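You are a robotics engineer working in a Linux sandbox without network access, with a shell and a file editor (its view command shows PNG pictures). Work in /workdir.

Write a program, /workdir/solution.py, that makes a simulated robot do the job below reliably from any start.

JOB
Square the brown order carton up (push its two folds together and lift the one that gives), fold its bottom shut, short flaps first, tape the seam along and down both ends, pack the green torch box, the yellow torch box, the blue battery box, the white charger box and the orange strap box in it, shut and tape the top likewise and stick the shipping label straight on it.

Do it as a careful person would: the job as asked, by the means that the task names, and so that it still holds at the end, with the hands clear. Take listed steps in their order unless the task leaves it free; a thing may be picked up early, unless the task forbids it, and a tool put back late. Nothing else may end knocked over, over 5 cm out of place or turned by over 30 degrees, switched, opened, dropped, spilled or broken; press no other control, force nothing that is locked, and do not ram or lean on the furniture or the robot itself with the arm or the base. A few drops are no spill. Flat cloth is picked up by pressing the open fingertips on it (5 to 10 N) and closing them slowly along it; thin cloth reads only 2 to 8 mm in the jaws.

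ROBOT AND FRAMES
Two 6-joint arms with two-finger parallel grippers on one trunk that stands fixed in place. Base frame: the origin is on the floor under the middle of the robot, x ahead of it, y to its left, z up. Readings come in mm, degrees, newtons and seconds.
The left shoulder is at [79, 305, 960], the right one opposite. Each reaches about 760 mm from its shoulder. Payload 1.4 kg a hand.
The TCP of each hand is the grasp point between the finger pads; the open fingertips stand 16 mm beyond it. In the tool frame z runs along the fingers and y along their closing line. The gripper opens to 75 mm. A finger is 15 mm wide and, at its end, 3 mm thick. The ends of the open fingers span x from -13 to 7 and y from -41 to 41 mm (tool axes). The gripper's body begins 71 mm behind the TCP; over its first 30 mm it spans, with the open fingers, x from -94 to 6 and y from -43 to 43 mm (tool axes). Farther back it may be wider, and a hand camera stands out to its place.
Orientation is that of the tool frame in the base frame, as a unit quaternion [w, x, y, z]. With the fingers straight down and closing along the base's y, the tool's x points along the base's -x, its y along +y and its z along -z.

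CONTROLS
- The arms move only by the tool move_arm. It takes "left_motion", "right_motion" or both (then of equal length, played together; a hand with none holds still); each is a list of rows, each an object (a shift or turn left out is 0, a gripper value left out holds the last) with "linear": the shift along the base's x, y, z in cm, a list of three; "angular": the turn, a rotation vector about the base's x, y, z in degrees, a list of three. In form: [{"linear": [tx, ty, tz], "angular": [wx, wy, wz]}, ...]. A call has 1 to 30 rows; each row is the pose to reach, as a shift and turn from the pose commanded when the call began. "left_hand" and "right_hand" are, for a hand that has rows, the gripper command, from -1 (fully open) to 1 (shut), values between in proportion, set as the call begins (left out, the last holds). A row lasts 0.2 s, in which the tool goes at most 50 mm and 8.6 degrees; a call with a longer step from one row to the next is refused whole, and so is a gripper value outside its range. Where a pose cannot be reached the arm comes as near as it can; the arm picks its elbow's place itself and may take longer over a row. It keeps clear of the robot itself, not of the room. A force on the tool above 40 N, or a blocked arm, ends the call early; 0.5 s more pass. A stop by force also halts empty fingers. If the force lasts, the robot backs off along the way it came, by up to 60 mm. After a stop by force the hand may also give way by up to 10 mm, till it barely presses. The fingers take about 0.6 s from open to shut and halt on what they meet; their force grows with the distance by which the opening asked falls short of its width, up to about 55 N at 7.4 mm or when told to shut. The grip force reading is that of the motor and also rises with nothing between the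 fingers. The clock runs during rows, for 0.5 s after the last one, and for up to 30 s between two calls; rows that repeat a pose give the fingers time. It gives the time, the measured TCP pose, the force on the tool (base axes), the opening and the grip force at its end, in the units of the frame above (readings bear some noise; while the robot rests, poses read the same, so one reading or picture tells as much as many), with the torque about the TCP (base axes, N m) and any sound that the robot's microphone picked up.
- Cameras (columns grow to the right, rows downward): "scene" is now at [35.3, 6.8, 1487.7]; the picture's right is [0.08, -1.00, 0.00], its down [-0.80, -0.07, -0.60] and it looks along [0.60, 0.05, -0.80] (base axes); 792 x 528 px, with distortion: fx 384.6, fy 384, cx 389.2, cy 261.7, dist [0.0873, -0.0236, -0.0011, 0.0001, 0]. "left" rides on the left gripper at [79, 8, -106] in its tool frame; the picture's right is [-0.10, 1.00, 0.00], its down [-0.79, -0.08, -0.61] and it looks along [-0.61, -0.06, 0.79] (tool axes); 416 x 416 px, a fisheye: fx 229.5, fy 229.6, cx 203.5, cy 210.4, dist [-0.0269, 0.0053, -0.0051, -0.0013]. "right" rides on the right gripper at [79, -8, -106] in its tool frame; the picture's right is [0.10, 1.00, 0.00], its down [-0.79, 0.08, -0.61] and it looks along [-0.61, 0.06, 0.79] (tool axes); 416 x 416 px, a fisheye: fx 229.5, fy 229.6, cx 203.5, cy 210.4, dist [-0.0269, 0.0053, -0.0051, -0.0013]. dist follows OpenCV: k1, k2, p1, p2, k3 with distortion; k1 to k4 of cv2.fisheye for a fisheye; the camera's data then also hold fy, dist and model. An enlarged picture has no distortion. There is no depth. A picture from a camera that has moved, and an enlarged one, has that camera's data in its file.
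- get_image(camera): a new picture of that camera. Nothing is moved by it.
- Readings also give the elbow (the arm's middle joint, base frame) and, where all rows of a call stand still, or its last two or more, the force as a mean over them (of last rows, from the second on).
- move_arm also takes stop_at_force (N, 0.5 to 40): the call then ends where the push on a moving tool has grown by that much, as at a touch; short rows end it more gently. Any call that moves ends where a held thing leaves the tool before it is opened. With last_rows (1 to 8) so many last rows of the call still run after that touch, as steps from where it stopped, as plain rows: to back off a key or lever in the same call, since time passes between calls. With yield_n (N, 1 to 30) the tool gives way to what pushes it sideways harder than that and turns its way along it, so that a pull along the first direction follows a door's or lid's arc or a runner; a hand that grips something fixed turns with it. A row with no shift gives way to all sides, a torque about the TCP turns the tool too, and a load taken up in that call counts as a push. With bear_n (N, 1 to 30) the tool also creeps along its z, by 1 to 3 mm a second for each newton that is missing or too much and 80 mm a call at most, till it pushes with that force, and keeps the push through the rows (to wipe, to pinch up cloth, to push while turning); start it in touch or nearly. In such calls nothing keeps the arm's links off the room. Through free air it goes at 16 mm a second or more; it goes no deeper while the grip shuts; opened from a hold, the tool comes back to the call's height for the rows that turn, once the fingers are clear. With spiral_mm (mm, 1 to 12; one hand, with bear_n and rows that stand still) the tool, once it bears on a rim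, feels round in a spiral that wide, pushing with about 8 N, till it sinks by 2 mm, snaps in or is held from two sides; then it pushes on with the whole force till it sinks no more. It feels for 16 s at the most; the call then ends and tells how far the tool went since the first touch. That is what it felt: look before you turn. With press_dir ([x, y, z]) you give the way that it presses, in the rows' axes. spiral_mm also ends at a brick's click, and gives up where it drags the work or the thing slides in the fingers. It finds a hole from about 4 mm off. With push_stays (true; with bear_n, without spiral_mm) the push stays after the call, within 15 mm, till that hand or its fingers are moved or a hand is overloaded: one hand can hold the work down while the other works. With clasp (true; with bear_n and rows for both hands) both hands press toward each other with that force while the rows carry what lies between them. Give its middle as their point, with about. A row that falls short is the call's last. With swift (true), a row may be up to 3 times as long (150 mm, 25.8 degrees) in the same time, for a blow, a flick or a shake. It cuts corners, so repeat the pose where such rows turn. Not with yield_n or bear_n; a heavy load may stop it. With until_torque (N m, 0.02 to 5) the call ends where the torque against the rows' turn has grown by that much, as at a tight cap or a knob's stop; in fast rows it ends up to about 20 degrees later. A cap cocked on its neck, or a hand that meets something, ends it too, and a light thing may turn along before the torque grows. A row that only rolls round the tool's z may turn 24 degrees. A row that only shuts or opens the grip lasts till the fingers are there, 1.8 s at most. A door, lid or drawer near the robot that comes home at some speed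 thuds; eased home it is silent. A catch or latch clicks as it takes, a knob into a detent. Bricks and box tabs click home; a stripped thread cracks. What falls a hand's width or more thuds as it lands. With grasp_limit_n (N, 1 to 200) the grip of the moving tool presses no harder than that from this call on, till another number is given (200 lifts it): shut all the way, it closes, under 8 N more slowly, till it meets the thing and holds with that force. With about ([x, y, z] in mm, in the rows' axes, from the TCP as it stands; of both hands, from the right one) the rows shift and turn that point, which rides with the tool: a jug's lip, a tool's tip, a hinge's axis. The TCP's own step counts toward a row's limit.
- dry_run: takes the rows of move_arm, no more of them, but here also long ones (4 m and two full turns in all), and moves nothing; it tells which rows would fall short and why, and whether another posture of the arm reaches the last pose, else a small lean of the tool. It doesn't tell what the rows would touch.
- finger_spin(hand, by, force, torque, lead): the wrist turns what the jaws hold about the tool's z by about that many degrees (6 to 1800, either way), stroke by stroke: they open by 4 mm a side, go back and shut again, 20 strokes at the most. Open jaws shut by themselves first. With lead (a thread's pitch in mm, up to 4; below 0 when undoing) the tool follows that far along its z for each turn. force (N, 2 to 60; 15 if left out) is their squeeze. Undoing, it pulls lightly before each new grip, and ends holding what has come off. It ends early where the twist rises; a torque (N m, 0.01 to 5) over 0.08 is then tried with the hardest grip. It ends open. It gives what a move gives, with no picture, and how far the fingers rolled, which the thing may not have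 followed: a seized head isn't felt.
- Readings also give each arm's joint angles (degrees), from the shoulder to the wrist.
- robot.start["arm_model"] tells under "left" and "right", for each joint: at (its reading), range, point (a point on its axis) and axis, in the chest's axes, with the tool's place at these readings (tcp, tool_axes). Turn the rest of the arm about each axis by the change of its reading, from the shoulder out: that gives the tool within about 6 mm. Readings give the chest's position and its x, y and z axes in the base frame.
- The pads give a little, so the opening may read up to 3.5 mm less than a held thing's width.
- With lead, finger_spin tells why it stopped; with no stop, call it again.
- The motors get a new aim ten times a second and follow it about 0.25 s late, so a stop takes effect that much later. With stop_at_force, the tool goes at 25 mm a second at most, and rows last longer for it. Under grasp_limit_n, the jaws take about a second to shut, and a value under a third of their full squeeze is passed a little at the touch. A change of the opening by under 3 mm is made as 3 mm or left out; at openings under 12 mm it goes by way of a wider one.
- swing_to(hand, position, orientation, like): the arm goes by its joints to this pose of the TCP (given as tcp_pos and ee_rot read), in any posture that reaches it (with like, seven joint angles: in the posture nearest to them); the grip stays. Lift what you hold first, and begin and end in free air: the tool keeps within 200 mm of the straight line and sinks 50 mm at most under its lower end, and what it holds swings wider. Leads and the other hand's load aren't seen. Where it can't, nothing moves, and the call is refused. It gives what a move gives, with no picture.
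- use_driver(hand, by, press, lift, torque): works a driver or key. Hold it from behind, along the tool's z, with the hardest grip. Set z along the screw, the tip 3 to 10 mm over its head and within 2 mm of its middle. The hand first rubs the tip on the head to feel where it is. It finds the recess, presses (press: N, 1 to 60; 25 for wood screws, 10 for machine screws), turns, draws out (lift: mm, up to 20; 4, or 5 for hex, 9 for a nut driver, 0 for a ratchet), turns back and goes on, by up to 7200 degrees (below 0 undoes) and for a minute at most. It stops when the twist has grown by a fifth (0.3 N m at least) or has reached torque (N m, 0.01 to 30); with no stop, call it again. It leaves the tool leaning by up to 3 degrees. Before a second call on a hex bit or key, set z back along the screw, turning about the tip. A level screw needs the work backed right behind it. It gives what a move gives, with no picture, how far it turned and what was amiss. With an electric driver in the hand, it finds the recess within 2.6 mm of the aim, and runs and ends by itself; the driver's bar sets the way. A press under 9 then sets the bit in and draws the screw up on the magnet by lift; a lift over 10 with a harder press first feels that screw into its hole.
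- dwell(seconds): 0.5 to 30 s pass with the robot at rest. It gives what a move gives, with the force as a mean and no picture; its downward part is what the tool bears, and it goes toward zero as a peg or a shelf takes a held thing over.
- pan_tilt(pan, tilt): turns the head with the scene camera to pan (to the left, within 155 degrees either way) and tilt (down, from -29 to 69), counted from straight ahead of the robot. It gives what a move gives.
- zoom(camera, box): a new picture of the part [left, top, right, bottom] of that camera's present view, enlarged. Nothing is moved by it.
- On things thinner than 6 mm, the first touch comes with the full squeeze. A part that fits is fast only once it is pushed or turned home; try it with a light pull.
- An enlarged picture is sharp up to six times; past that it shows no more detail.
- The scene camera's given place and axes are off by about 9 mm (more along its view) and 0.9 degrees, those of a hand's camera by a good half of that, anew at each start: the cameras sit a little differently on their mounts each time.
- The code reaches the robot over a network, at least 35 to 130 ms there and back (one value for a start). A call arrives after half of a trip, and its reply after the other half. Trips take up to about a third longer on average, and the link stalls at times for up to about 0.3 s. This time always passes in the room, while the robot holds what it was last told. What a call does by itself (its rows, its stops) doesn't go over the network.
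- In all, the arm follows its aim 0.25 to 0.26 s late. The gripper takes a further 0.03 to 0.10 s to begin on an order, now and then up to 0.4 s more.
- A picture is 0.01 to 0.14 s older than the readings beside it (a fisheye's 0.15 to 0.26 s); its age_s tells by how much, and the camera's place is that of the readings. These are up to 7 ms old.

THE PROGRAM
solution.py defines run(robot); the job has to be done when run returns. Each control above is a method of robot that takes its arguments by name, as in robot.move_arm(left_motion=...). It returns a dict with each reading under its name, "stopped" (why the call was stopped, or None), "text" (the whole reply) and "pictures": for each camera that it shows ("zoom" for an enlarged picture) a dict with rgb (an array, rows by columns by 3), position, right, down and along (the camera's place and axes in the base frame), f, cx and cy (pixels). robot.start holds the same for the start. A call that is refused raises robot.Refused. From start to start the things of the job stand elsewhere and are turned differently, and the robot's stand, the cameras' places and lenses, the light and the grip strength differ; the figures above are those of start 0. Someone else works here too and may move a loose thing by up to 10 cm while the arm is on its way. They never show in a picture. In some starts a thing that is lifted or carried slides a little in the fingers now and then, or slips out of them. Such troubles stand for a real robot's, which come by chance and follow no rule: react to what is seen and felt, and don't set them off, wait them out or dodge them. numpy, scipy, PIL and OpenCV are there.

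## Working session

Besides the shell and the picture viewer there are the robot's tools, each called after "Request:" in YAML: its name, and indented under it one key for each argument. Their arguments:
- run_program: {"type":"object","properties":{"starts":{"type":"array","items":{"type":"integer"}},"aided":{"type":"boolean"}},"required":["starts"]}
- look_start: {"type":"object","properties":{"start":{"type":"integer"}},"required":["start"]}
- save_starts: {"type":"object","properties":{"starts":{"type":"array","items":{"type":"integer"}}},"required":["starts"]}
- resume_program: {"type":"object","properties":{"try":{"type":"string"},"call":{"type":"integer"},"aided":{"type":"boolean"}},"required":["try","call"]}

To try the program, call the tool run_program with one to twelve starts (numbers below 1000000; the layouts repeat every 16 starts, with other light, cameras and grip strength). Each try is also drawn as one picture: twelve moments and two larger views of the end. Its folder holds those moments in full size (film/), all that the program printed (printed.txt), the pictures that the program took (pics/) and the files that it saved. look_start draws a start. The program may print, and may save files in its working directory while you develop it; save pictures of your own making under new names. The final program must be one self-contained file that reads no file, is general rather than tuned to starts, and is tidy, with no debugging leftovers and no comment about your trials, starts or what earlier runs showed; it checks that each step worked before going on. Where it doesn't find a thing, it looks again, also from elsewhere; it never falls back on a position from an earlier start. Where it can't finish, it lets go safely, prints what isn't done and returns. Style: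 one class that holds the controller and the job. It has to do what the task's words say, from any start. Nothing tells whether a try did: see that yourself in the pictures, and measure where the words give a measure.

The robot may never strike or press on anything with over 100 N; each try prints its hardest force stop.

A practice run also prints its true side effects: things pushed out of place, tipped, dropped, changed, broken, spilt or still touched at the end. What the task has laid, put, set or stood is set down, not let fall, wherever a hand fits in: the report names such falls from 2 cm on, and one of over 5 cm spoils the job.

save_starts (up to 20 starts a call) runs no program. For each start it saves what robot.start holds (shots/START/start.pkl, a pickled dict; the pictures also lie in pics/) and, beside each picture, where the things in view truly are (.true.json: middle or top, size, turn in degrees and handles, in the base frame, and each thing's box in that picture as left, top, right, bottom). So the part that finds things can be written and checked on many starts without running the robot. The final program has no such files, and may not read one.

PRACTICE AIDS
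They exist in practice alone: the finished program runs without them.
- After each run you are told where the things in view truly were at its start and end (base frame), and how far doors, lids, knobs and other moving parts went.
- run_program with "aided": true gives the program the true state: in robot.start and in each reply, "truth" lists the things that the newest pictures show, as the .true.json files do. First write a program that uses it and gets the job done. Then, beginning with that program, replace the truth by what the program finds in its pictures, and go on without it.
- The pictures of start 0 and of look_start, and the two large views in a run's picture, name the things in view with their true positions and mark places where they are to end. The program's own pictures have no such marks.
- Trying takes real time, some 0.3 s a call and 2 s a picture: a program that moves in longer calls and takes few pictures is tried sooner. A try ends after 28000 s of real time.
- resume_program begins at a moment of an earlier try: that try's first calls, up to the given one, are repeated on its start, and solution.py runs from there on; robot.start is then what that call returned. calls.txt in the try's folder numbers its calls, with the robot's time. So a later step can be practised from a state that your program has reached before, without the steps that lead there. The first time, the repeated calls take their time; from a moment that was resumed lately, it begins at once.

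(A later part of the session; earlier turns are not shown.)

View /workdir/tmp/s.png

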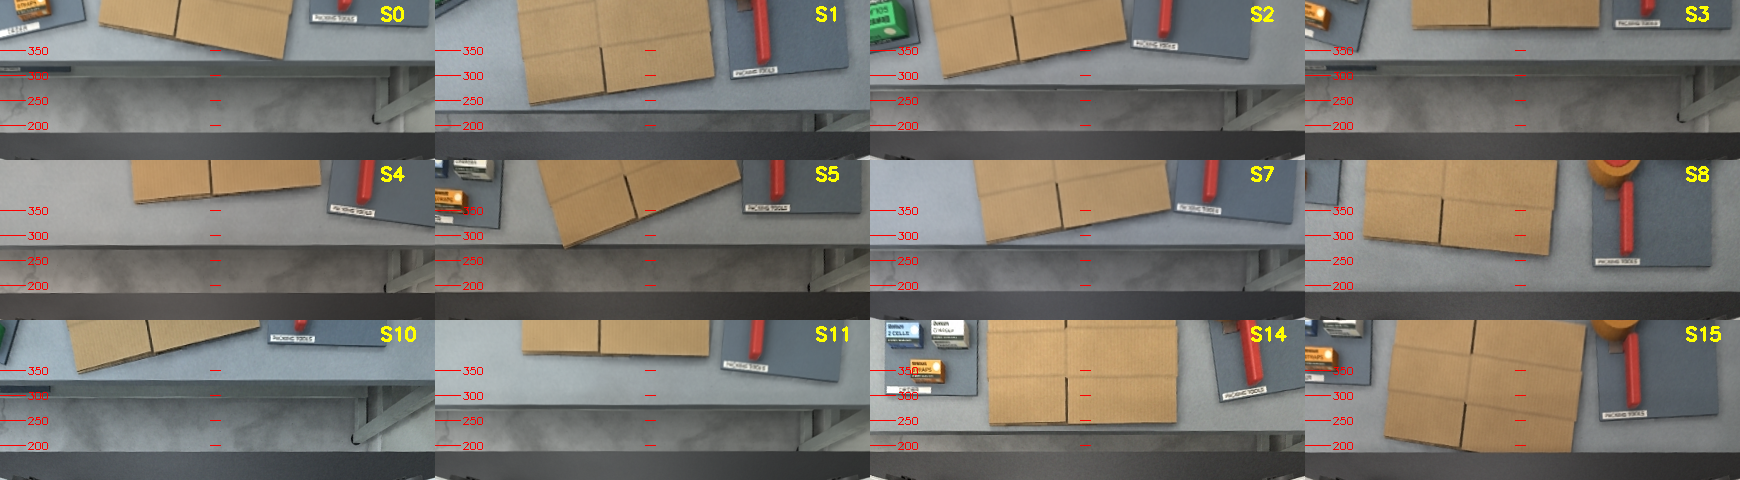

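```bash
cd /workdir; cat src/f_pack.py; cat tmp/le.py; for s in 48 58; do grep -E "STEP|see_carton" runs/138_start$s/log.txt | awk '/STEP/{print prev; print $0} {prev=$0}' | cut -c1-70 | grep -A1 -B0 see_carton | paste - - | cut -c1-130; done
```

```text
    # ------------------------------------------------------------ packing

    def plan_grip(self, colour, B, offset, obstacles):
        """The most upright way to take a box at B: the tool's pose, its lean along the box and its opening. None if there is none."""
        size = GOODS[colour]
        opening = min(FULL_OPENING, size[1] + 26)
        tilts = np.linspace(-1, 1, 9) * (20 if colour in TORCHES else 12)
        options = sorted(itertools.product((0, 180), (0, -7, 7, -14, 14), tilts), key=lambda option: abs(option[1]) + abs(option[2]))
        grips = np.array([B @ pose(R=rot(Z, flip)) @ box_grip(size, offset, lean, tilt) for flip, lean, tilt in options])
        rooms = [self.room('left', poses, obstacles, opening) + 6 for poses in (grips, grips @ pose(-55 * Z))]
        margins = [solve('left', poses)[1] for poses in (shifted(grips, -15 * Z), shifted(grips, 25 * Z) @ pose(-45 * Z))]
        for wanted in (4, 1):
            for T, (_, lean, _), room in zip(grips, options, np.min(rooms + margins, 0)):
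                if room > wanted:
                    return T, lean, opening
        return None

    def shift_to_reach(self, colour, offset):
        B = self.poses[colour]
        inward = unit((LEFT_SHOULDER - B[:3, 3]) * (1, 1, 0))
        distances = (distance for distance in range(0, 150, 10) if self.plan_grip(colour, shifted(B, distance * inward), offset, []))
        return (next(distances, 150) + (15 if colour in TORCHES else 35)) * inward

    def make_way(self, colour, shift):
        """Draw nearer the boxes that a box's shift would leave no room for a finger beside."""
        B, distance = self.poses[colour], np.linalg.norm(shift)
        shares = np.linspace(0, 1, int(distance / 4) + 2)
        swept = placed(shifted(B, shares[:, None] * shift), box_beads(GOODS[colour]))
        for other in TORCHES if colour in TORCHES else SMALL_GOODS:
            if other in self.solids and (self.poses[other] - B)[:3, 3] @ shift > 25 * distance:
                tight = gap_to_solids(swept, self.solids[other], floor=0) < 22
                if tight[:-2].any():
                    self.draw_nearer(other, (1.1 - shares[tight.argmax()]) * shift)

    def draw_nearer(self, colour, shift):
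        """Hook the shut fingers behind a box and slide it toward the robot. A box out of their reach is drawn a little by its top."""
        self.make_way(colour, shift)
        self.see_box(colour)
        B, size, outward = self.poses[colour], np.array(GOODS[colour]), -unit(shift)
        edge = np.min(size[:2] / 2 / (np.abs(outward @ B[:3, :2]) + 1e-6))
        obstacles, options = self.obstacles(colour, 'order board'), []
        for beyond, slant, side in itertools.product((9, 5, 0, -5), range(20, 72, 4), (1, -1)):
            tip = B[:3, 3] + (edge + beyond) * outward + (size[2] / 2 - max(0, beyond) / 2) * Z
            T = at_tip(tip, frame(outward * np.tan(np.radians(slant)) - Z, side * np.cross(Z, outward)))
            room = self.room('left', np.array([T, shifted(T, 30 * Z), shifted(T, shift / 3)]), obstacles, 0).min()
            options.append((min(room, 6) + beyond - 0.1 * slant - 99 * (room < -3), beyond, T, tip))
        merit, beyond, T, tip = max(options, key=lambda option: option[0])
        if merit < -50:
            raise RuntimeError(f'the {colour} box is out of reach')
        press = -2.2 * Z
        if beyond < 5:
            shift, press = -outward * min(np.linalg.norm(shift), size[1] * 0.6), -3.5 * Z
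        self.travel(left=shifted(T, 30 * Z), grip={'left': 0})
        self.go(left=[T, loaded('left', T, (press, tip))], step=10, rest=2)
        self.go(left=[loaded('left', shifted(T, share * shift), (press - 2 * outward, tip + share * shift)) for share in (0, 1)], step=8)
        self.go(left=[shifted(T, shift + 5 * outward + height * Z) for height in (0, 50)], step=20)
        self.set_box(colour, shifted(B, shift))
        self.park('left')
        self.see_box(colour)

    def close_on(self, colour, T):
        """Bring the open jaws down round a box and shut them. The height of a small box's grip is felt from what it lies on."""
        size, up = GOODS[colour], -T[:3, 2]
        if colour in TORCHES:
            if self.descend('left', T, 45 * up) > 16:
                return False
        else:
            rise = size[2] - 11 - self.opening['left'] / 2 * abs(T[2, 1])
            higher = self.descend('left', shifted(T, -rise * up), (rise + 35) * up, beyond=12)
            self.go(left=shifted(T, (higher + 2) * up), step=8, rest=2)
        self.grip('left', 0, rest=8, grasp_limit_n=BOX_SQUEEZE)
        return self.width('left') > min(size) - 6

    def take_box(self, colour, offset):
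        """Returns the tool's lean along the box."""
        size, misses = GOODS[colour], 0
        for _ in range(10):
            view = self.see_box(colour)
            B = self.poses[colour]
            plan = self.plan_grip(colour, B, offset, self.obstacles(colour, 'order board', *(SMALL_GOODS if colour in TORCHES else ())))
            if plan is None:
                self.draw_nearer(colour, self.shift_to_reach(colour, offset))
                continue
            T, lean, opening = plan
            T = shifted(T, (0, 9, -9)[misses % 3] * B[:3, 1])
            self.travel(left=T @ pose(-55 * Z), grip={'left': opening})
            if self.box_has_moved(colour, view):
                self.park('left')
                continue
            if self.close_on(colour, T):
                self.load['left'] = placed(inverse(box_grip(size, offset, lean)), box_beads(size))
                self.box_taken_at = self.tool('left')
                del self.solids[colour]
                self.go(left=[shifted(T, 15 * Z), shifted(T, 25 * Z) @ pose(-45 * Z)], step=15)
                return lean
            misses += 1
            self.grip('left', opening)
            self.go(left=T @ pose(-55 * Z))
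            self.park('left')
        raise RuntimeError(f'the {colour} box could not be taken')

    def put_box_back(self):
        T = self.box_taken_at
        self.travel(left=shifted(T, 25 * Z) @ pose(-45 * Z), step=28)
        self.go(left=[shifted(T, 15 * Z), T], step=10, rest=3)
        self.load['left'] = None
        self.grip('left', min(self.width('left') + 16, FULL_OPENING))
        self.go(left=T @ pose(-55 * Z))

    def floor(self):
        """Frame in the middle of the upright carton's floor, with x along the carton and y toward the robot."""
        return level(*self.place, TABLE + 2 * CARD + 0.5) @ pose(R=rot(Z, 90))

    def entry(self, T):
        """The way down between the flaps, in the middle of the carton, toward the tool's pose T."""
        floor = self.floor()
        middle = shifted(T, -0.7 * floor[:3, 1] * (floor[:3, 1] @ (T - floor)[:3, 3]) - T[2, 3] * Z)
        return [within_reach('left', shifted(middle, height * Z), -floor[:3, 0]) for height in (1000, 960, 920, 885)]

    def roomiest(self, poses):
        """Of the left tool's poses in the carton, the one that keeps the hand and wrist farthest from the flaps."""
        beads = self.beads('left', solve('left', np.array(poses))[0], 45)[:, UPPER_BEADS:]
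        high = np.flatnonzero(beads[0, :, 2] > TABLE + DEPTH)
        return poses[gap_to_solids(beads[:, high], self.carton_at()).argmax()]

    def set_in(self, T, beyond, gap):
        """Set the left hand's box down in the carton with the tool at about T, and open the jaws by gap."""
        way, across = self.entry(T), self.floor()[:3, 1]
        self.travel(left=way[0], step=30)
        self.go(left=way[1:], step=20, rest=0)
        for shift in (0, 8, -8, 16, -16):
            if self.descend('left', shifted(T, shift * across), 72 * Z, beyond) < 12 + beyond:
                self.go(left=shifted(self.aim['left'], -0.6 * min(self.lag('left')[2] + 3, 0) * Z), step=8)
                self.load['left'] = None
                self.grip('left', self.width('left') + gap)
                if self.width('left') < self.opening['left'] - 1.2:
                    self.grip('left', self.width('left') - 2)
                return
        raise RuntimeError('something is in the way in the carton')

    def push_to_wall(self, side):
        """Feel the top of the torch box just set in, and push it to its wall. Returns the frame of the lane beside it."""
        def fingers(y, z):
            return floor @ at_tip(vec(5, side * y, z), rot(X, -7 * (side < 0)) @ frame(-Z, X))

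        floor, (_, width, height) = self.floor(), GOODS['green']
        outward = side * floor[:3, 1]
        self.go(left=shifted(self.aim['left'], 55 * Z), step=15, rest=0)
        self.grip('left', 0, rest=2)
        higher = self.descend('left', fingers(35, height), 28 * Z, beyond=12)
        if abs(higher) > 18:
            raise RuntimeError('the torch box does not lie flat in the carton')
        floor = shifted(floor, higher * Z)
        self.go(left=fingers(35, height + 20), step=15, rest=0)
        for y in (-8, 0, -16, 8):
            if self.descend('left', fingers(y, height - 22), 42 * Z) < 13:
                self.go(left=shifted(self.aim['left'], (40 - y) * outward), step=6, rest=2)
                face = outward @ (apply(self.tool('left'), (0, 0, 12)) - floor[:3, 3]) + 4
                self.go(left=shifted(self.aim['left'], -20 * outward), step=10, rest=0)
                return shifted(floor, outward * (face - (WIDTH - CARD) / 2 + width))
        raise RuntimeError('the torch boxes lie askew')

    def pack_box(self, colour):
        """The torch boxes go along the walls, blue and white in the lane between them, and orange on top of blue."""
        if colour in self.packed:
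            return
        size, lane = GOODS[colour], None
        side = 1 if colour in ('yellow', 'white') else -1
        self.park()
        lean = self.take_box(colour, 0 if colour in TORCHES else 18 * side)
        self.see_carton()
        if colour in TORCHES:
            hold = box_grip(size, 0, lean, -7 * (side < 0))
            self.set_in(self.roomiest([self.floor() @ pose((x, 35 * side, size[2] / 2)) @ hold for x in range(-25, 26, 5)]), 12, 12)
            self.packed.append(colour)
            lane = self.push_to_wall(side)
        else:
            # The fingers thicken upward, so they stop short of the floor in order not to wedge in the lane.
            height = {'blue': 36, 'white': 41, 'orange': 53}[colour]
            tcp = self.floor() @ self.middle_lane @ pose((23 * side, 0, height))
            self.set_in(self.roomiest([tcp @ pose(R=rot(Y, lean) @ frame(-Z, X)) for lean in range(-12, 13, 2)]), 0, 5)
            self.packed.append(colour)
        self.go(left=shifted(self.aim['left'], 55 * Z), step=15, rest=2)
        if self.lag('left')[2] > 14:
            self.grip('left', max(0, self.width('left') - 6))
        self.go(left=self.entry(self.aim['left'])[::-1], step=25)
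        self.park('left')
        self.grip('left', 40, rest=1, grasp_limit_n=200)
        self.see_carton()
        if lane is not None:
            self.middle_lane = inverse(self.floor()) @ lane

exec(open('dev/layouts.py').read())
def plan(c,usual=vec(58, 8, -2, -14, -18, 45, -10), spread=vec(2.5, 2.5, 2.5, 10, 10, 3, 12)):
    self=c
    seam, obstacles = self.seam(), self.obstacles('carton')
    carton = [solid(seam, (0, 0, -100), (WIDTH, LENGTH, 200))]
    stages = ((128, 12, (1, -3.5)), (147, 0, (0.5, -1.5)), (AT_WALL, -TAIL, (-7, -1.5)), (AT_WALL + 3, -TAIL + 8, (0, 0)))
    def rooms(change):
        attitude, stance = np.split(usual + spread * change, [3])
        true = [seam @ gun_on_seam(y, z, *attitude) @ self.gun_grip for y, z, _ in stages]
        q, margins = solve('right', np.array([true, [self.rolling(y, z, attitude, force) for y, z, force in stages]]))
        right, commanded = self.beads('right', q, bare=True)
        left = self.beads('left', solve('left', np.array([self.pinning(stance), self.pinning(stance, 0, (3, -9))]))[0], 0)
        return np.array((gap_to_beads(commanded, left[1]) - 14, gap_to_beads(right, left[0]) - 8, 3 * margins.min(0),
                 2 * gap_to_solids(right[:, UPPER_BEADS:], obstacles), 2 * gap_to_solids(right[:, UPPER_BEADS:], carton)))
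    def lacks(change): return np.concatenate([((28 - np.ravel(rooms(change))).clip(0) ** 2) / 20, 1.5 * change])
    change = least_squares(lacks, np.full(7, 0.1), bounds=(-2, 2), diff_step=0.3, max_nfev=15).x
    return (usual + spread * change).round().astype(int), rooms(change).min(1).round().astype(int)
def right_end(c):
    out=[]
    up,low=((-10,0,t+(0 if c.lower==OPEN else 4)) for t in (0,5))
    st=[(-AT_WALL-50,-50,low,(0,0)),(-AT_WALL,-TAIL,low,(6.5,0)),(-AT_WALL,-8,up,(4.5,0)),(-90,12,(-5,0,0),(1.5,-6)),(22,12,(0,0,0),(1,-6.5))]
    T=np.array([[c.seam()@gun_on_seam(y,z,*a)@c.gun_grip for y,z,a,f in st],[c.rolling(*s) for s in st]])
    q,m=solve('right',T); B=c.beads('right',q[0],bare=True)
    return m.min(0).round().astype(int), round(gap_to_solids(B[:,UPPER_BEADS:],c.obstacles('carton')).min())
if __name__=='__main__':
  for s,lower in ((10,SHUT),(2,SHUT),(2,OPEN),(8,SHUT)):
    c=Ideal(s); c.set_gun(c.ready_place()); c.lying=False; c.shear=90.; c.lower=lower; c.upper=SHUT
    if lower==SHUT:
        for k in GOODS: del c.solids[k]
    del c.solids['gun']; c.gun_grip=handle_grip(HIGH_SLANT if lower==OPEN else LOW_SLANT); c.opening={'left':0,'right':23}
    c.roller_error=vec(5,-12,10) if s!=8 else vec(10,5,-12)
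    x0,y0,_=c.work_place(); print('S',s,lower[0],'lane',np.round(c.lane()))
    for dx in (10,-15,-35):
        for yaw in (1,6,11):
            c.set_carton((x0+dx,y0+8,yaw)); print(c.place.round(),*plan(c),'| right',*right_end(c))
#19 see_carton [500.7  39.   -9.9] 2.0 None	#35 STEP 1 lay the tape gun ready t=17
--	#53 see_carton [500.4  37.8  -9.9] 2.0 None
#72 STEP 3 stand it bottom up t=116	#81 see_carton [384.6  -4.9   4.3] 85.3 ('err', array([-0.4, -2.9,  1.
#81 STEP 4 fold the bottom shut t=138	#143 see_carton [440.9  -3.5   2.2] 90.0 ('err', array([ 5.4, -1. , -0
#143 STEP 5 tape the bottom t=236	#185 see_carton [437.3  -4.1   2.3] 90.0 ('err', array([ 4.8, -1.3, -0
#186 STEP 6 tip it over t=346	#195 see_carton [403.1  40.7   0.9] 90.0 ('err', array([ 0.6, -1.3,  0
#195 STEP 7 stand it upright t=370	#204 see_carton [387.5  67.6   1.3] 90.0 ('err', array([0.5, 0.1, 0. ]
#204 STEP 8 pack the green box t=393	--
#284 see_carton [388.6  67.    1. ] 90.0 ('err', array([ 0.1, -1.4,  0	#284 STEP 9 pack the yellow box t=541
#317 see_carton [385.1  66.8   1.3] 90.0 ('err', array([ 0.6, -0.6,  0	#317 STEP 10 pack the blue box t=602
#344 see_carton [384.5  66.6   0.9] 90.0 ('err', array([ 1. , -0.8,  0	#344 STEP 11 pack the white box t=653
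#367 see_carton [384.4  66.7   0.9] 90.0 ('err', array([ 0.9, -0.7,  0	#367 STEP 12 pack the orange box t=697
#390 see_carton [384.4  66.7   0.9] 90.0 ('err', array([ 0.9, -0.7,  0	#390 STEP 13 fold the top shut t=741
#442 see_carton [456.6   2.4   3.5] 90.0 ('err', array([1. , 0.1, 0. ]	#442 STEP 14 tape the top t=838
#484 see_carton [456.4   1.    3.3] 90.0 ('err', array([ 0.8, -1.2,  0	#485 STEP 15 put the tape gun back t=951
--	#521 see_carton [456.    0.6   2.9] 89.6 ('err', array([ 0.4, -0.7,  0
#527 STEP 17 rub the label down t=1026	
#19 see_carton [523.4 139.1  11.9] 2.0 None	#35 STEP 1 lay the tape gun ready t=18
--	#53 see_carton [523.4 139.3  11.9] 2.0 None
#72 STEP 3 stand it bottom up t=123	#81 see_carton [388.5  37.1  -3.5] 94.1 ('err', array([1. , 0.1, 1.2])
#81 STEP 4 fold the bottom shut t=145	#147 see_carton [440.3  21.5  10.8] 90.0 ('err', array([ 1.8,  0.5, -2
#147 STEP 5 tape the bottom t=252	#189 see_carton [443.8   3.5  14.3] 90.0 ('err', array([ 5.5, -3.2, -2
#190 STEP 6 tip it over t=366	#199 see_carton [404.5  40.1  -0.1] 90.0 ('err', array([1.5, 2.1, 0.5]
#199 STEP 7 stand it upright t=391	#208 see_carton [386.4 134.   -1.9] 90.0 ('err', array([ 1.9, -1. ,  0
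#208 STEP 8 pack the green box t=415	#243 see_carton [388.8 131.8  -0.8] 90.0 ('err', array([ 1.2, -5.4,  0
#243 STEP 9 pack the yellow box t=489	#276 see_carton [388.8 131.8  -0.7] 90.0 ('err', array([ 1.3, -3.8,  0
#276 STEP 10 pack the blue box t=552	#300 see_carton [388.8 131.8  -0.7] 90.0 ('err', array([ 1.2, -3.8,  0
#300 STEP 11 pack the white box t=598	#330 see_carton [389.3 132.1  -0.9] 90.0 ('err', array([ 1.8, -3.5,  0
#330 STEP 12 pack the orange box t=659	#360 see_carton [389.3 132.1  -0.9] 90.0 ('err', array([ 1.8, -3.5,  0
#360 STEP 13 fold the top shut t=720	#414 see_carton [453.7  36.3   4.7] 90.0 ('err', array([ 3. , -6.3,  0
#414 STEP 14 tape the top t=824	#456 see_carton [452.9  37.4   5.2] 90.0 ('err', array([ 2.2, -5.2,  0
#457 STEP 15 put the tape gun back t=940	--
#496 see_carton [453.4  38.    4.3] 92.9 ('err', array([ 2.7, -4.6,  0	#502 STEP 17 rub the label down t=1021
```

```bash
cd /workdir; wc -l src/*.py; cat src/c_sight.py
```

```text
   616 src/a_base.py
   232 src/b_motion.py
   247 src/c_sight.py
   178 src/d_carton.py
   208 src/d_flaps.py
   255 src/e_tape.py
   192 src/f_pack.py
   100 src/g_label.py
    54 src/z_end.py
  2082 total
    # ------------------------------------------------------------ seeing

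    def unhidden(self, view, bare=False):
        """Per pixel: 0 where an arm or, unless bare, what it holds is in the way, else 1."""
        clear = np.ones(view['rgb'].shape[:2], np.float32)
        for hand in HANDS:
            beads = self.beads(hand, solve(hand, self.tool(hand))[0], self.width(hand), bare)
            depths = (beads[:, :3] - view['position']) @ view['along']
            beads, depths = beads[depths > 60], depths[depths > 60]
            for pixel, radius in zip(project(view, beads[:, :3]), view['f'] * (1.15 * beads[:, 3] + 11) / depths):
                cv2.circle(clear, tuple(int(value) for value in pixel.clip(-9000, 9000)), int(radius), 0, -1)
        return clear

    def overview(self):
        """The head's whole view, with its colours worked out and what lies beyond the table masked."""
        view = remounted(self.call('get_image', camera='scene')['pictures']['scene'], self.mount)
        if self.tint is None:
            self.tint = table_tint(view)
        values, unhidden = chroma(view), self.unhidden(view)
        light = table_light(values, self.tint, unhidden)
        self.head = dict(view, size=view['rgb'].shape[1::-1], rgb=None, lights=np.dstack([values[..., 2], light]))
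        tiles = corners(solid(pose(), (x, y, TABLE), (130, 200, 0)) for x in range(215, 1020, 130) for y in range(-700, 701, 200))
        return dict(view, tones=tones(values, self.tint, light), unhidden=unhidden * (outline(view, tiles) > 0), print=3)

    def close_up(self, point, radius, bare=False):
        """An enlarged view from the head of what lies within radius of a point, matched to the overview's exposure."""
        size = np.array(self.head['size'])
        half = radius * self.head['f'] / np.dot(point - self.head['position'], self.head['along'])
        half = np.clip(half, size[1] / 12, size[1] / 2) * size / size[1]
        middle = np.clip(project(self.head, point), half, size - half)
        left, top, right, bottom = box = [int(value) for value in (*(middle - half), *(middle + half))]
        view = halved(remounted(self.call('zoom', camera='scene', box=box)['pictures']['zoom'], self.mount))
        values, unhidden = chroma(view), self.unhidden(view, bare)
        before, light = np.moveaxis(cv2.resize(self.head['lights'][top:bottom, left:right], unhidden.shape[::-1]), -1, 0)
        exposure = np.median((values[..., 2] - before)[unhidden >= unhidden.max()])
        strokes = 3 if view['f'] < 600 else 5  # pixels across printed strokes
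        return dict(view, tones=tones(values, self.tint, light + exposure), unhidden=unhidden, print=strokes)

    def calibrate(self):
        views = []
        for pan, tilt in ((-45, 66), (-30, 35), (30, 35), (45, 66), (0, 68), (0, 53)):
            self.call('pan_tilt', pan=pan, tilt=tilt)
            views.append(self.call('get_image', camera='scene')['pictures']['scene'])
        self.mount = mounting_error(views)

    def search(self, view, scores, model, height, yaws, joined=5):
        """The places (x, y, yaw) at which a model fits patches of its colour, the best first."""
        def cover(place):
            return covered(view, scores, model(*place))

        def fit(place):
            return agreement(view, scores, model(*place))

        def centred(point, yaw):
            moments = cv2.moments(outline(view, sum(model(*point[:2], yaw)[::2], [])) * view['unhidden'])
            middle = on_plane(view, vec(moments['m10'], moments['m01']) / (moments['m00'] + 1), height)
            return vec(*(2 * point - middle)[:2], yaw)

        points = patches(view, scores[0], height, joined)
        behind, beside, _ = apply(inverse(self.poses['card']), points).T
        groups = [sorted((centred(point, yaw) for yaw in yaws), key=cover)[-4:] for point in points[(behind < 0) | (abs(beside) > 260)]]
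        found = [max((fitted(view, scores, model, trial, (12, 12, 8), rounds=1) for trial in group), key=cover)
                 for group in sorted(groups, key=lambda group: fit(group[-1]))[-5:]]
        return sorted((place for place in found if fit(place) > 0), key=fit, reverse=True)

    def locate(self, name, scoring, model, height, radius, yaws, guess=None, joined=5, good=0.6, around=None):
        """A thing's place (x, y, yaw) and a view of it. It is sought at guess, around a point, all over, then with the head turned."""
        def guesses():
            if guess is not None:
                yield guess
            for point in (guess, around):
                if point is not None:
                    view = self.close_up(vec(*point[:2], height), radius + 170)
                    yield from self.search(view, scoring(view), model, height, yaws, joined)[:2]
            for pan in (0, 30, -30):
                if pan:
                    self.call('pan_tilt', pan=pan, tilt=50)
                view = self.overview()
                if pan:
                    self.call('pan_tilt', pan=0, tilt=53)
                    self.overview()
                yield from self.search(view, scoring(view), model, height, yaws, joined)[:3]

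        for trial in guesses():
            near = self.close_up(vec(*trial[:2], height), radius)
            scores = scoring(near)
            if trial is guess and in_sight(near, model(*guess)) < 0.25 and covered(near, scores[:1], model(*guess)) > -20:
                return guess, near
            turns = (0, 180, 30, 210, -30, 150) if len(scores) > 1 else (0,)
            place = max((fitted(near, scores, model, trial + (0, 0, turn), (8, 8, 4)) for turn in turns),
                        key=lambda place: covered(near, scores, model(*place)))
            if agreement(near, scores, model(*place)) > good:
                return place, near
        raise RuntimeError(f'the {name} is not to be seen')

    def known_place(self, name):
        return vec(*self.poses[name][:2, 3], heading(self.poses[name])) if name in self.poses else None

    def body(self, place=None, shear=None):
        """Frame at the middle of the carton's walls, with z toward its upper (or near) end."""
        place = self.place if place is None else place
        if self.lying:
            rise = CARD + WIDTH / 2 * np.sin(np.radians(self.shear if shear is None else shear))
            return level(*place, TABLE + rise) @ pose(R=rot(Y, -90))
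        return level(*place, TABLE + DEPTH / 2 + (FLAP if self.lower == OPEN else CARD / 2))

    def carton_at(self, place=None, shear=None, upper=None):
        return carton_solids(self.body(place, shear), self.shear if shear is None else shear,
                             self.upper if upper is None else upper, self.lower)

    def set_carton(self, place=None, **state):
        self.place = self.place if place is None else np.array(place, float)
        vars(self).update(state)
        self.solids['carton'] = self.carton_at()

    def see_carton(self, with_shear=False):
        """The carton's place, and the angle between its walls as long as that can change."""
        def model(x, y, yaw, shear=self.shear):
            return [corners(self.carton_at((x, y, yaw), shear))]

        def scoring(view):
            flaps = [solid(self.rim(), (15, 0, 55), (WIDTH + 50, LENGTH + 50, 110))] if self.upper == HALF_SHUT else []
            contents = [solid(self.rim(), (0, 0, -35), (WIDTH, LENGTH - 40, 0))] if self.packed else []
            if self.packed and self.upper == SHUT:
                contents = [solid(self.label_place(), (0, 0, 0), (LABEL_SIZE[0] + 50, LABEL_SIZE[1] + 40, 0))]
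            score = likeness(view, 'brown') * (outline(view, corners(flaps)) == 0)
            score = np.where(outline(view, corners(self.solids['card'])) > 0, score.clip(-1, 0), score)
            return [np.where(outline(view, corners(contents)) > 0, score.clip(0), score)]

        (x, y, yaw), view = self.locate('carton', scoring, model, self.body((0, 0, 0))[2, 3], 260, range(-45, 46, 15), self.place,
                                        good=0.3 if self.upper in (BENT, HALF_SHUT) else 0.55)
        place = vec(x, y, wrap(yaw, 180))
        if with_shear or self.shear > 45 and self.lower == OPEN and self.upper in (OPEN, SPLAYED, BENT):
            *place, self.shear = fitted(view, scoring(view), model, vec(*place, self.shear), (5, 5, 2, 4))
        self.set_carton(place)
        return view

    def see_tube(self):
        """The lying carton's place and the angle between its walls."""
        view = self.close_up(vec(*self.place[:2], TABLE + 70), 290)
        scores = [likeness(view, 'brown')]

        def model(x, y, yaw, shear):
            return [corners(self.carton_at((x, y, yaw), np.clip(shear, 2, 135)))]

        x, y, _ = next(iter(patches(view, scores[0], TABLE + 70, 5)), (*self.place[:2], 0))
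        found = [fitted(view, scores, model, vec(x, y, self.place[2], shear), (12, 12, 5, 12)) for shear in (5, 50, 90)]
        best = max(found, key=lambda parameters: agreement(view, scores, model(*parameters)))
        self.set_carton(best[:3], shear=float(np.clip(best[3], 2, 135)))
        if agreement(view, scores, model(*best)) < 0.6:
            self.see_carton()

    def see_gun(self):
        place, _ = self.locate('tape gun', coloured('red'), lambda *place: [gun_red_parts(level(*place, GUN_HEIGHT))], GUN_HEIGHT + 20,
                            190, range(0, 360, 15), self.known_place('gun'), joined=25)
        self.set_gun(level(*place, GUN_HEIGHT))

    def set_gun(self, G):
        self.poses['gun'], self.solids['gun'] = G, gun_solids(G)

    def see_label(self):
        def model(*place):
            return [label_parts(level(*place, LABEL_HEIGHT), FLAT)]

        (x, y, yaw), _ = self.locate('label', coloured('white'), model, LABEL_HEIGHT, 110, range(-45, 46, 15), self.known_place('label'))
        label = self.poses['label'] = level(x, y, wrap(yaw, 180), LABEL_HEIGHT)
        self.solids['feeder'] = [solid(label, (26, 0, -38), (114, 116, 76)), solid(label, (0, 0, 0), (*LABEL_SIZE, 2))]

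    def resting(self, colour, x, y, yaw):
        """The pose of a box at a place on its board, or beside it."""
        outside = max((max(np.abs(apply(inverse(T), (x, y, 0))[:2]) - half[:2]) for T, half in self.solids.get('order board', [])), default=-99)
        return level(x, y, yaw, np.interp(outside, (-10, 20), (BOARD_TOP, TABLE)) + GOODS[colour][2] / 2)

    def box_model(self, colour):
        return lambda *place: box_layers(self.resting(colour, *place), np.array(GOODS[colour]), self.head['position'])

    def box_scoring(self, colour):
        """Scores a view for a box, leaving out what the boxes in front of it hide."""
        def distance(name):
            return np.linalg.norm((self.poses[name][:3, 3] - self.head['position'])[:2]) if name in self.poses else np.inf

        in_front = corners(self.solids[name][0] for name in GOODS if name in self.solids and distance(name) < distance(colour) - 30)
        return lambda view: box_scores(dict(view, unhidden=view['unhidden'] * (outline(view, in_front) == 0)), colour)

    def see_box(self, colour):
        length, _, height = GOODS[colour]
        others = [self.poses[name][:3, 3] for name in GOODS if name in self.solids]
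        place, view = self.locate(colour + ' box', self.box_scoring(colour), self.box_model(colour), BOARD_TOP + height / 2, length / 2 + 50,
                                  range(0, 360, 20), self.known_place(colour), good=0.45, around=np.mean(others, 0) if others else None)
        self.set_box(colour, self.resting(colour, *place))
        return view

    def box_has_moved(self, colour, before):
        """Whether a box, of which the hand may now hide a part, fits its known place worse than in an earlier view."""
        layers = self.box_model(colour)(*self.known_place(colour))
        now = self.close_up(self.poses[colour][:3, 3], GOODS[colour][0] / 2 + 50)
        fits = [agreement(view, [score * now['unhidden'] for score in self.box_scoring(colour)(view)], layers) for view in (before, now)]
        return fits[1] < fits[0] - 0.25

    def set_box(self, colour, B):
        self.poses[colour], self.solids[colour] = B, [solid(B, (0, 0, 0), GOODS[colour])]

    def see_card(self):
        def model(*place):
            return [corners([sign_solid(level(*place))])]

        view = self.overview()
        white = [cv2.morphologyEx(likeness(view, 'white'), cv2.MORPH_CLOSE, np.ones((25, 25))) * view['unhidden']]
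        trial = max((vec(x, y, 0) for x in range(500, 900, 40) for y in range(-200, 350, 50)), key=lambda place: covered(view, white, model(*place)))
        self.poses['card'] = level(*fitted(view, white, model, trial, (20, 20, 4)))
        self.solids['card'] = [sign_solid(self.poses['card'])]

    def see_scale(self):
        """Correct the head camera's place along its view by the known size of the flat carton."""
        def model(x, y, yaw, nearer):
            return [[part - nearer * view['along'] * (0, 0, 1) for part in corners(self.carton_at((x, y, yaw)))]]

        view = self.see_carton()
        nearer = fitted(view, [likeness(view, 'brown')], model, vec(*self.place, -OUTLINE_GAIN), (3, 3, 1, 8))[3]
        self.mount[2] += np.clip(nearer + OUTLINE_GAIN, -20, 20)
        self.overview()
        self.see_carton()

    def see_boards(self):
        """The two boards, each of which lies under some of the things."""
        goods = np.mean([self.poses[colour][:2, 3] for colour in GOODS], 0)
        tools = (self.poses['label'][:2, 3] + 2 * self.poses['gun'][:2, 3]) / 3
        for name, size, middle, yaw in (('order board', (210, 320, 8), goods, heading(self.poses['green'])),
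                                        ('tools board', (340, 270, 8), tools, heading(self.poses['label']))):
            def model(*place, size=size):
                return [corners([solid(level(*place), (0, 0, 4), size)])]

            near = self.close_up(vec(*middle, TABLE), 260)
            self.poses[name] = level(*fitted(near, [likeness(near, 'slate')], model, vec(*middle, yaw), (25, 25, 4)))
            self.solids[name] = [solid(self.poses[name], (0, 0, 4), size)]

    def survey(self):
        self.travel(PARKED, PARKED, grip={'left': 0, 'right': 0})
        self.calibrate()
        self.see_card()
        self.see_scale()
        self.see_gun()
        self.see_label()
        for colour in 2 * list(GOODS):  # the second time it is known which box hides which
            self.see_box(colour)
        self.see_boards()
```

```bash
cd /workdir; cat src/d_carton.py; cat src/z_end.py
```

```text
    # ------------------------------------------------------------ squaring the carton

    def lane(self):
        """The range of y between the two boards."""
        right, left = (np.vstack(corners(self.solids[name]))[:, 1] for name in ('tools board', 'order board'))
        return right.max(), left.min()

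    def at_folds(self, base, shear, force, leans, lift=0.0, apart=0.0):
        """Both hands squeezing the folds of the lying carton. base is the middle of the wall it lies on."""
        R = base[:3, :3]
        left_tip = apply(base, (0, LENGTH / 2 + 4 + apart, lift))
        fold = apply(base, vec(0, -LENGTH / 2 - 2 - apart, 4) + rot(X, -shear) @ (0, -WIDTH, 0))
        squeeze = force * unit(apply(base, (0, LENGTH / 2, 4)) - fold)
        ahead = np.interp(np.hypot(fold[0] - 60, fold[1] + 300) + 0.5 * (fold[2] - TABLE), (480, 610), (20, 44))
        tilts = min(20, 0.35 * (left_tip[0] - 278)), min(ahead, 0.35 * (fold[0] - 278))  # the cameras stay clear of the trunk
        left, right = (R @ rot(X, -lean) @ rot(Y, -tilt) @ DOWN for lean, tilt in zip(leans, tilts))
        overlap = np.interp(shear, (2, 8, 22, 45, 78, 90, 127), (3, 9, 9, 13, 19, 28, 26))
        planted = -Z * min(force, 2.5) * (lift == 0)
        return {'left': loaded('left', at_tip(left_tip, left, x=6), (planted - squeeze * (1, 1, 0.3), left_tip)),
                'right': loaded('right', pose(fold + right @ (-2, -5, overlap - 16), right), (squeeze + 0.6 * Z * (shear > 3), fold))}

    def base_frame(self):
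        return level(*self.place) @ pose((0, WIDTH / 2 * np.cos(np.radians(self.shear)), 0))

    def reach_for(self, goals, see, grip):
        """Travel to the poses that goals() gives, and look again there, until the carton is where they expect it."""
        for _ in range(4):
            before = self.place
            self.travel(**goals(), grip=grip)
            see()
            if np.linalg.norm((self.place - before) * (1, 1, 2.5)) < 15:
                return
        raise RuntimeError('the carton does not stay put')

    def pop(self):
        """Push the folds of the flat carton together, lifting the right one, until it gives.

        It gives most readily with the left fold pushed low down and the right one high up, so both hands lean to the left,
        for which the carton is first taken a little away from the boxes.
        Returns the heights at which the hands felt the table, and the carton's base frame.
        """
        def start(height):
            pair = self.at_folds(self.base_frame(), 2, 0, (6, -4), apart=12)
            return {hand: shifted(pair[hand], Z * height) for hand in HANDS}

        def squeeze(base, *stages, rest=2):
            pairs = [self.at_folds(base, *stage) for stage in stages]
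            self.go_both([{hand: shifted(pair[hand], felt[hand]) for hand in HANDS} for pair in pairs], step=8, rest=rest)
            return np.linalg.norm(apply(self.tool('left'), (0, 0, 16)) - apply(self.tool('right'), (0, 0, 10)))

        self.reach_for(lambda: start(70), self.see_carton, grip={'left': 0, 'right': 0})
        base, above, leans = self.base_frame(), start(70), (26, 10)
        aside = shifted(base, -40 * Y)
        soft, firm = (self.at_folds(aside, 22, force, leans)['right'] for force in (0, 15))
        force = min(21, 15 * LONGEST_LAG / np.linalg.norm((firm - soft)[:3, 3]))
        felt = self.feel_down(start(0))
        felt['right'][2] -= 2
        flat = squeeze(base, (2, 0, (6, -4), 2, 12), (2, 3, (8, -6), 2), (2, 8, (8, -6), 0.5))
        squeeze(base, (8, 8, (8, -8), 0.5), (22, 7, (8, 0), 0.5), rest=0)
        squeeze(aside, (22, 7, (16, 5), 0.5), (22, 7, leans, 0.5), (22, 8, leans))
        for rest in (8, 14) + (20,) * 14:
            squeeze(aside, (22, 10, leans), (22, force, leans), rest=rest)
            shorter = flat - squeeze(aside, (24, 9, leans), (42, 7, (26, 6)), rest=6)
            if shorter > 5:
                self.see_tube()
                if self.shear > 22:
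                    return felt, aside
            if shorter > 20:
                break
        squeeze(base, (22, 5, (8, 0), 0.5), (3, 4, (8, -6), 0.5), (3, 0, (8, -6), 4, 10))
        self.go_both([above])
        raise RuntimeError('the carton did not open')

    def square_up(self):
        """Open the carton and fold it past square for a while, so that it springs back to square."""
        def held(base, shear, force, lift=12.0, apart=0.0):
            leans = np.interp(shear, (70, 100, 125), (26, 46, 60)), np.interp(shear, (42, 85, 125), (6, 24, 28))
            pair = self.at_folds(base, shear, force, leans, lift, apart)
            return {hand: shifted(pair[hand], felt[hand]) for hand in HANDS}

        self.see_tube()
        if self.shear > 85:
            return
        if self.shear < 15:
            self.set_carton(shear=2.0)
            (felt, base), shear = self.pop(), 42.0
        else:
            felt, base, shear = dict.fromkeys(HANDS, 0 * Z), self.base_frame(), self.shear
            self.travel(**{hand: shifted(T, 30 * Z) for hand, T in held(base, shear, 0, apart=25).items()}, grip={'left': 0, 'right': 0})
            self.go_both([held(base, shear, 0, apart=15)], step=12)
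        right, left = self.lane()
        goal = level(410, max(right + 145, left - 330), 0)
        self.go_both([held(blend(base, goal, share), shear + (78 - shear) * share, 6 - 1.5 * share) for share in np.linspace(0, 1, 5)]
                     + [held(goal, shear, 4) for shear in (90, 102, 115, 127)], step=10, rest=2)
        self.call('dwell', seconds=10)
        self.go_both([held(goal, shear, 0) for shear in (110, 95, 82)] + [held(goal, 78, 0, lift=70, apart=45)], step=15)
        self.set_carton((*goal[:2, 3], 0), shear=90.0)
        self.see_tube()
        if self.shear < 85:
            raise RuntimeError('the carton is not square')

    # ------------------------------------------------------------ moving the carton

    def clasped(self, middle, yaw, pitch, force, apart=0.0):
        """Both hands pressing the outer face of an open finger on the carton's end walls."""
        W, pair = pose(middle, rot(Z, yaw) @ rot(Y, pitch)), {}
        for hand, side in SIDE.items():
            tip = vec(0, side * (LENGTH / 2 + 2 + apart), 0)
            R = frame(rot(Z, -25 * side) @ X, -Z)
            T = W @ at_tip(tip, R, x=1, y=-side * (FULL_OPENING / 2 + 3))
            pair[hand] = loaded(hand, T, (0.6 * Z * (force > 0) - side * force * W[:3, 1], apply(W, tip)))
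        return pair

    def balance_point(self):
        return apply(self.body(), Z * 15 * ((self.lower == SHUT) - (self.upper == SHUT)))

    def clasp_way(self, goal, turn, pitch, heavy=False):
        """Arguments of clasped along the way that takes the carton to goal, turning it forward by a right angle or not at all."""
        start, yaw, force = self.balance_point(), self.place[2], 10 if heavy else 6
        ahead = ((np.vstack(corners(self.solids['carton'])) - start) @ rot(Z, yaw)[:, 0]).max()
        lift = 28 if turn else 0 if heavy else 12

        def stage(share, rise, *squeeze):
            gone, angle = min(1, 2 * share), 90 * turn * share
            height = (rot(Y, -angle) @ vec(ahead, 0, start[2] - TABLE))[2]
            return (vec(*(start[:2] + gone * (goal[:2] - start[:2])), TABLE + height + rise), yaw + gone * (goal[2] - yaw), pitch + angle, *squeeze)

        return ([stage(0, 15, 0, 28), stage(0, 0, 0, 8), stage(0, 0, force)] + [stage(share, lift, force) for share in np.linspace(0, 1, 7)]
                + [stage(1, -3, force), stage(1, -5, 2.5), stage(1, -2, 0, 6), stage(1, 10, 0, 28)])

    def best_clasp(self, goals, turn, heavy=False):
        """The roomiest way to one of the goals: its room, the goal and the hands' pitch."""
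        obstacles, options = self.obstacles('carton'), []
        for goal, pitch in itertools.product(goals, (15, 20, 25, 30, 35) if turn else (30, 45, 60, 75, 90)):
            pairs = [self.clasped(*stage) for stage in self.clasp_way(goal, turn, pitch, heavy)]
            room = min(self.room(hand, np.array([pair[hand] for pair in pairs]), obstacles, FULL_OPENING).min() for hand in HANDS)
            options.append((min(room, 35) - 0.05 * abs(pitch - (25 if turn else 55)), goal, pitch))
        return max(options, key=lambda option: option[0])

    def carry_carton(self, goals, turn=False, heavy=False):
        plan = {}

        def approach():
            room, plan['goal'], plan['pitch'] = self.best_clasp(goals, turn, heavy)
            if room < -4:
                raise RuntimeError('the hands have no room to take the carton')
            return self.clasped(*self.clasp_way(plan['goal'], turn, plan['pitch'], heavy)[0])

        self.reach_for(approach, self.see_carton, grip=dict.fromkeys(HANDS, FULL_OPENING))
        pairs = [self.clasped(*stage) for stage in self.clasp_way(plan['goal'], turn, plan['pitch'], heavy)]
        self.go_both(pairs[1:3], step=9, rest=2)
        self.go_both(pairs[3:-3], step=12, turn=5, rest=1)
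        self.go_both(pairs[-3:-2], step=3, rest=3)
        self.go_both(pairs[-2:], step=9, grip=dict.fromkeys(HANDS, FULL_OPENING))
        if turn:
            if not self.lying:
                self.upper, self.lower = self.lower, self.upper
            self.lying = not self.lying
        self.set_carton(plan['goal'])
        self.see_carton()

    def slide_carton(self, goal, slack=12):
        """Bring the carton to a place, unless it is there already."""
        for _ in range(3):
            if np.linalg.norm((self.place - goal) * (1, 1, 3)) < slack:
                return
            self.carry_carton([goal], heavy=bool(self.packed))
            slack = max(slack, 25)

    def turn_carton(self, prefer_y=0.0):
        """Tip the carton forward, away from the robot, by a right angle."""
        right, left = self.lane()
        middle = (right + left) / 2
        goals = [(x, y, 0) for x in (385, 400) for y in {np.clip(prefer_y, right + 150, left - 150), middle}]
        if self.best_clasp(goals, True)[0] < 10:
            self.slide_carton((420, middle, 0))
        self.carry_carton(goals, turn=True)

    def steps(self):
        return [('find the things', self.survey),
                ('lay the tape gun ready', self.lay_gun_ready),
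                ('square the carton up', self.square_up),
                ('stand it bottom up', self.turn_carton),
                ('fold the bottom shut', self.fold_flaps),
                ('tape the bottom', self.tape_seam),
                ('tip it over', self.turn_carton),
                ('stand it upright', lambda: self.turn_carton(70)),
                *((f'pack the {colour} box', functools.partial(self.pack_box, colour)) for colour in GOODS),
                ('fold the top shut', self.fold_flaps),
                ('tape the top', self.tape_seam),
                ('put the tape gun back', self.put_gun_back),
                ('lay the label on the carton', self.lay_label),
                ('rub the label down', self.rub_label)]

    def let_go(self):
        """Take the hands off, put down what they still hold and park them. A hand that holds untaped flaps shut stays."""
        hands = ('right',) if self.holding_flaps else HANDS
        for hand in hands:
            self.back_off(hand)
        if self.load['left'] is not None:
            self.put_box_back()
        if self.load['right'] is not None and 'gun' not in self.solids:
            if not self.holding_flaps:
                self.travel(left=ALOFT)
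            self.lay_gun(self.poses['gun ready'])
        self.park(*hands)

    def succeeds(self, name, step, tries=4):
        for attempt in range(tries):
            try:
                if attempt:
                    self.let_go()
                    self.overview()
                step()
                return True
            except RuntimeError as trouble:
                print(f'Trouble in trying to {name}: {trouble}')
        return False

    def work(self):
        steps = self.steps()
        for index, (name, step) in enumerate(steps):
            if not self.succeeds(name, step):
                self.holding_flaps = False
                self.succeeds('let go', self.let_go)
                print('Not done:', '; '.join(name for name, _ in steps[index:]))
                return
        print('The carton is packed, taped and labelled.')


def run(robot):
    CartonPacker(robot).work()
```

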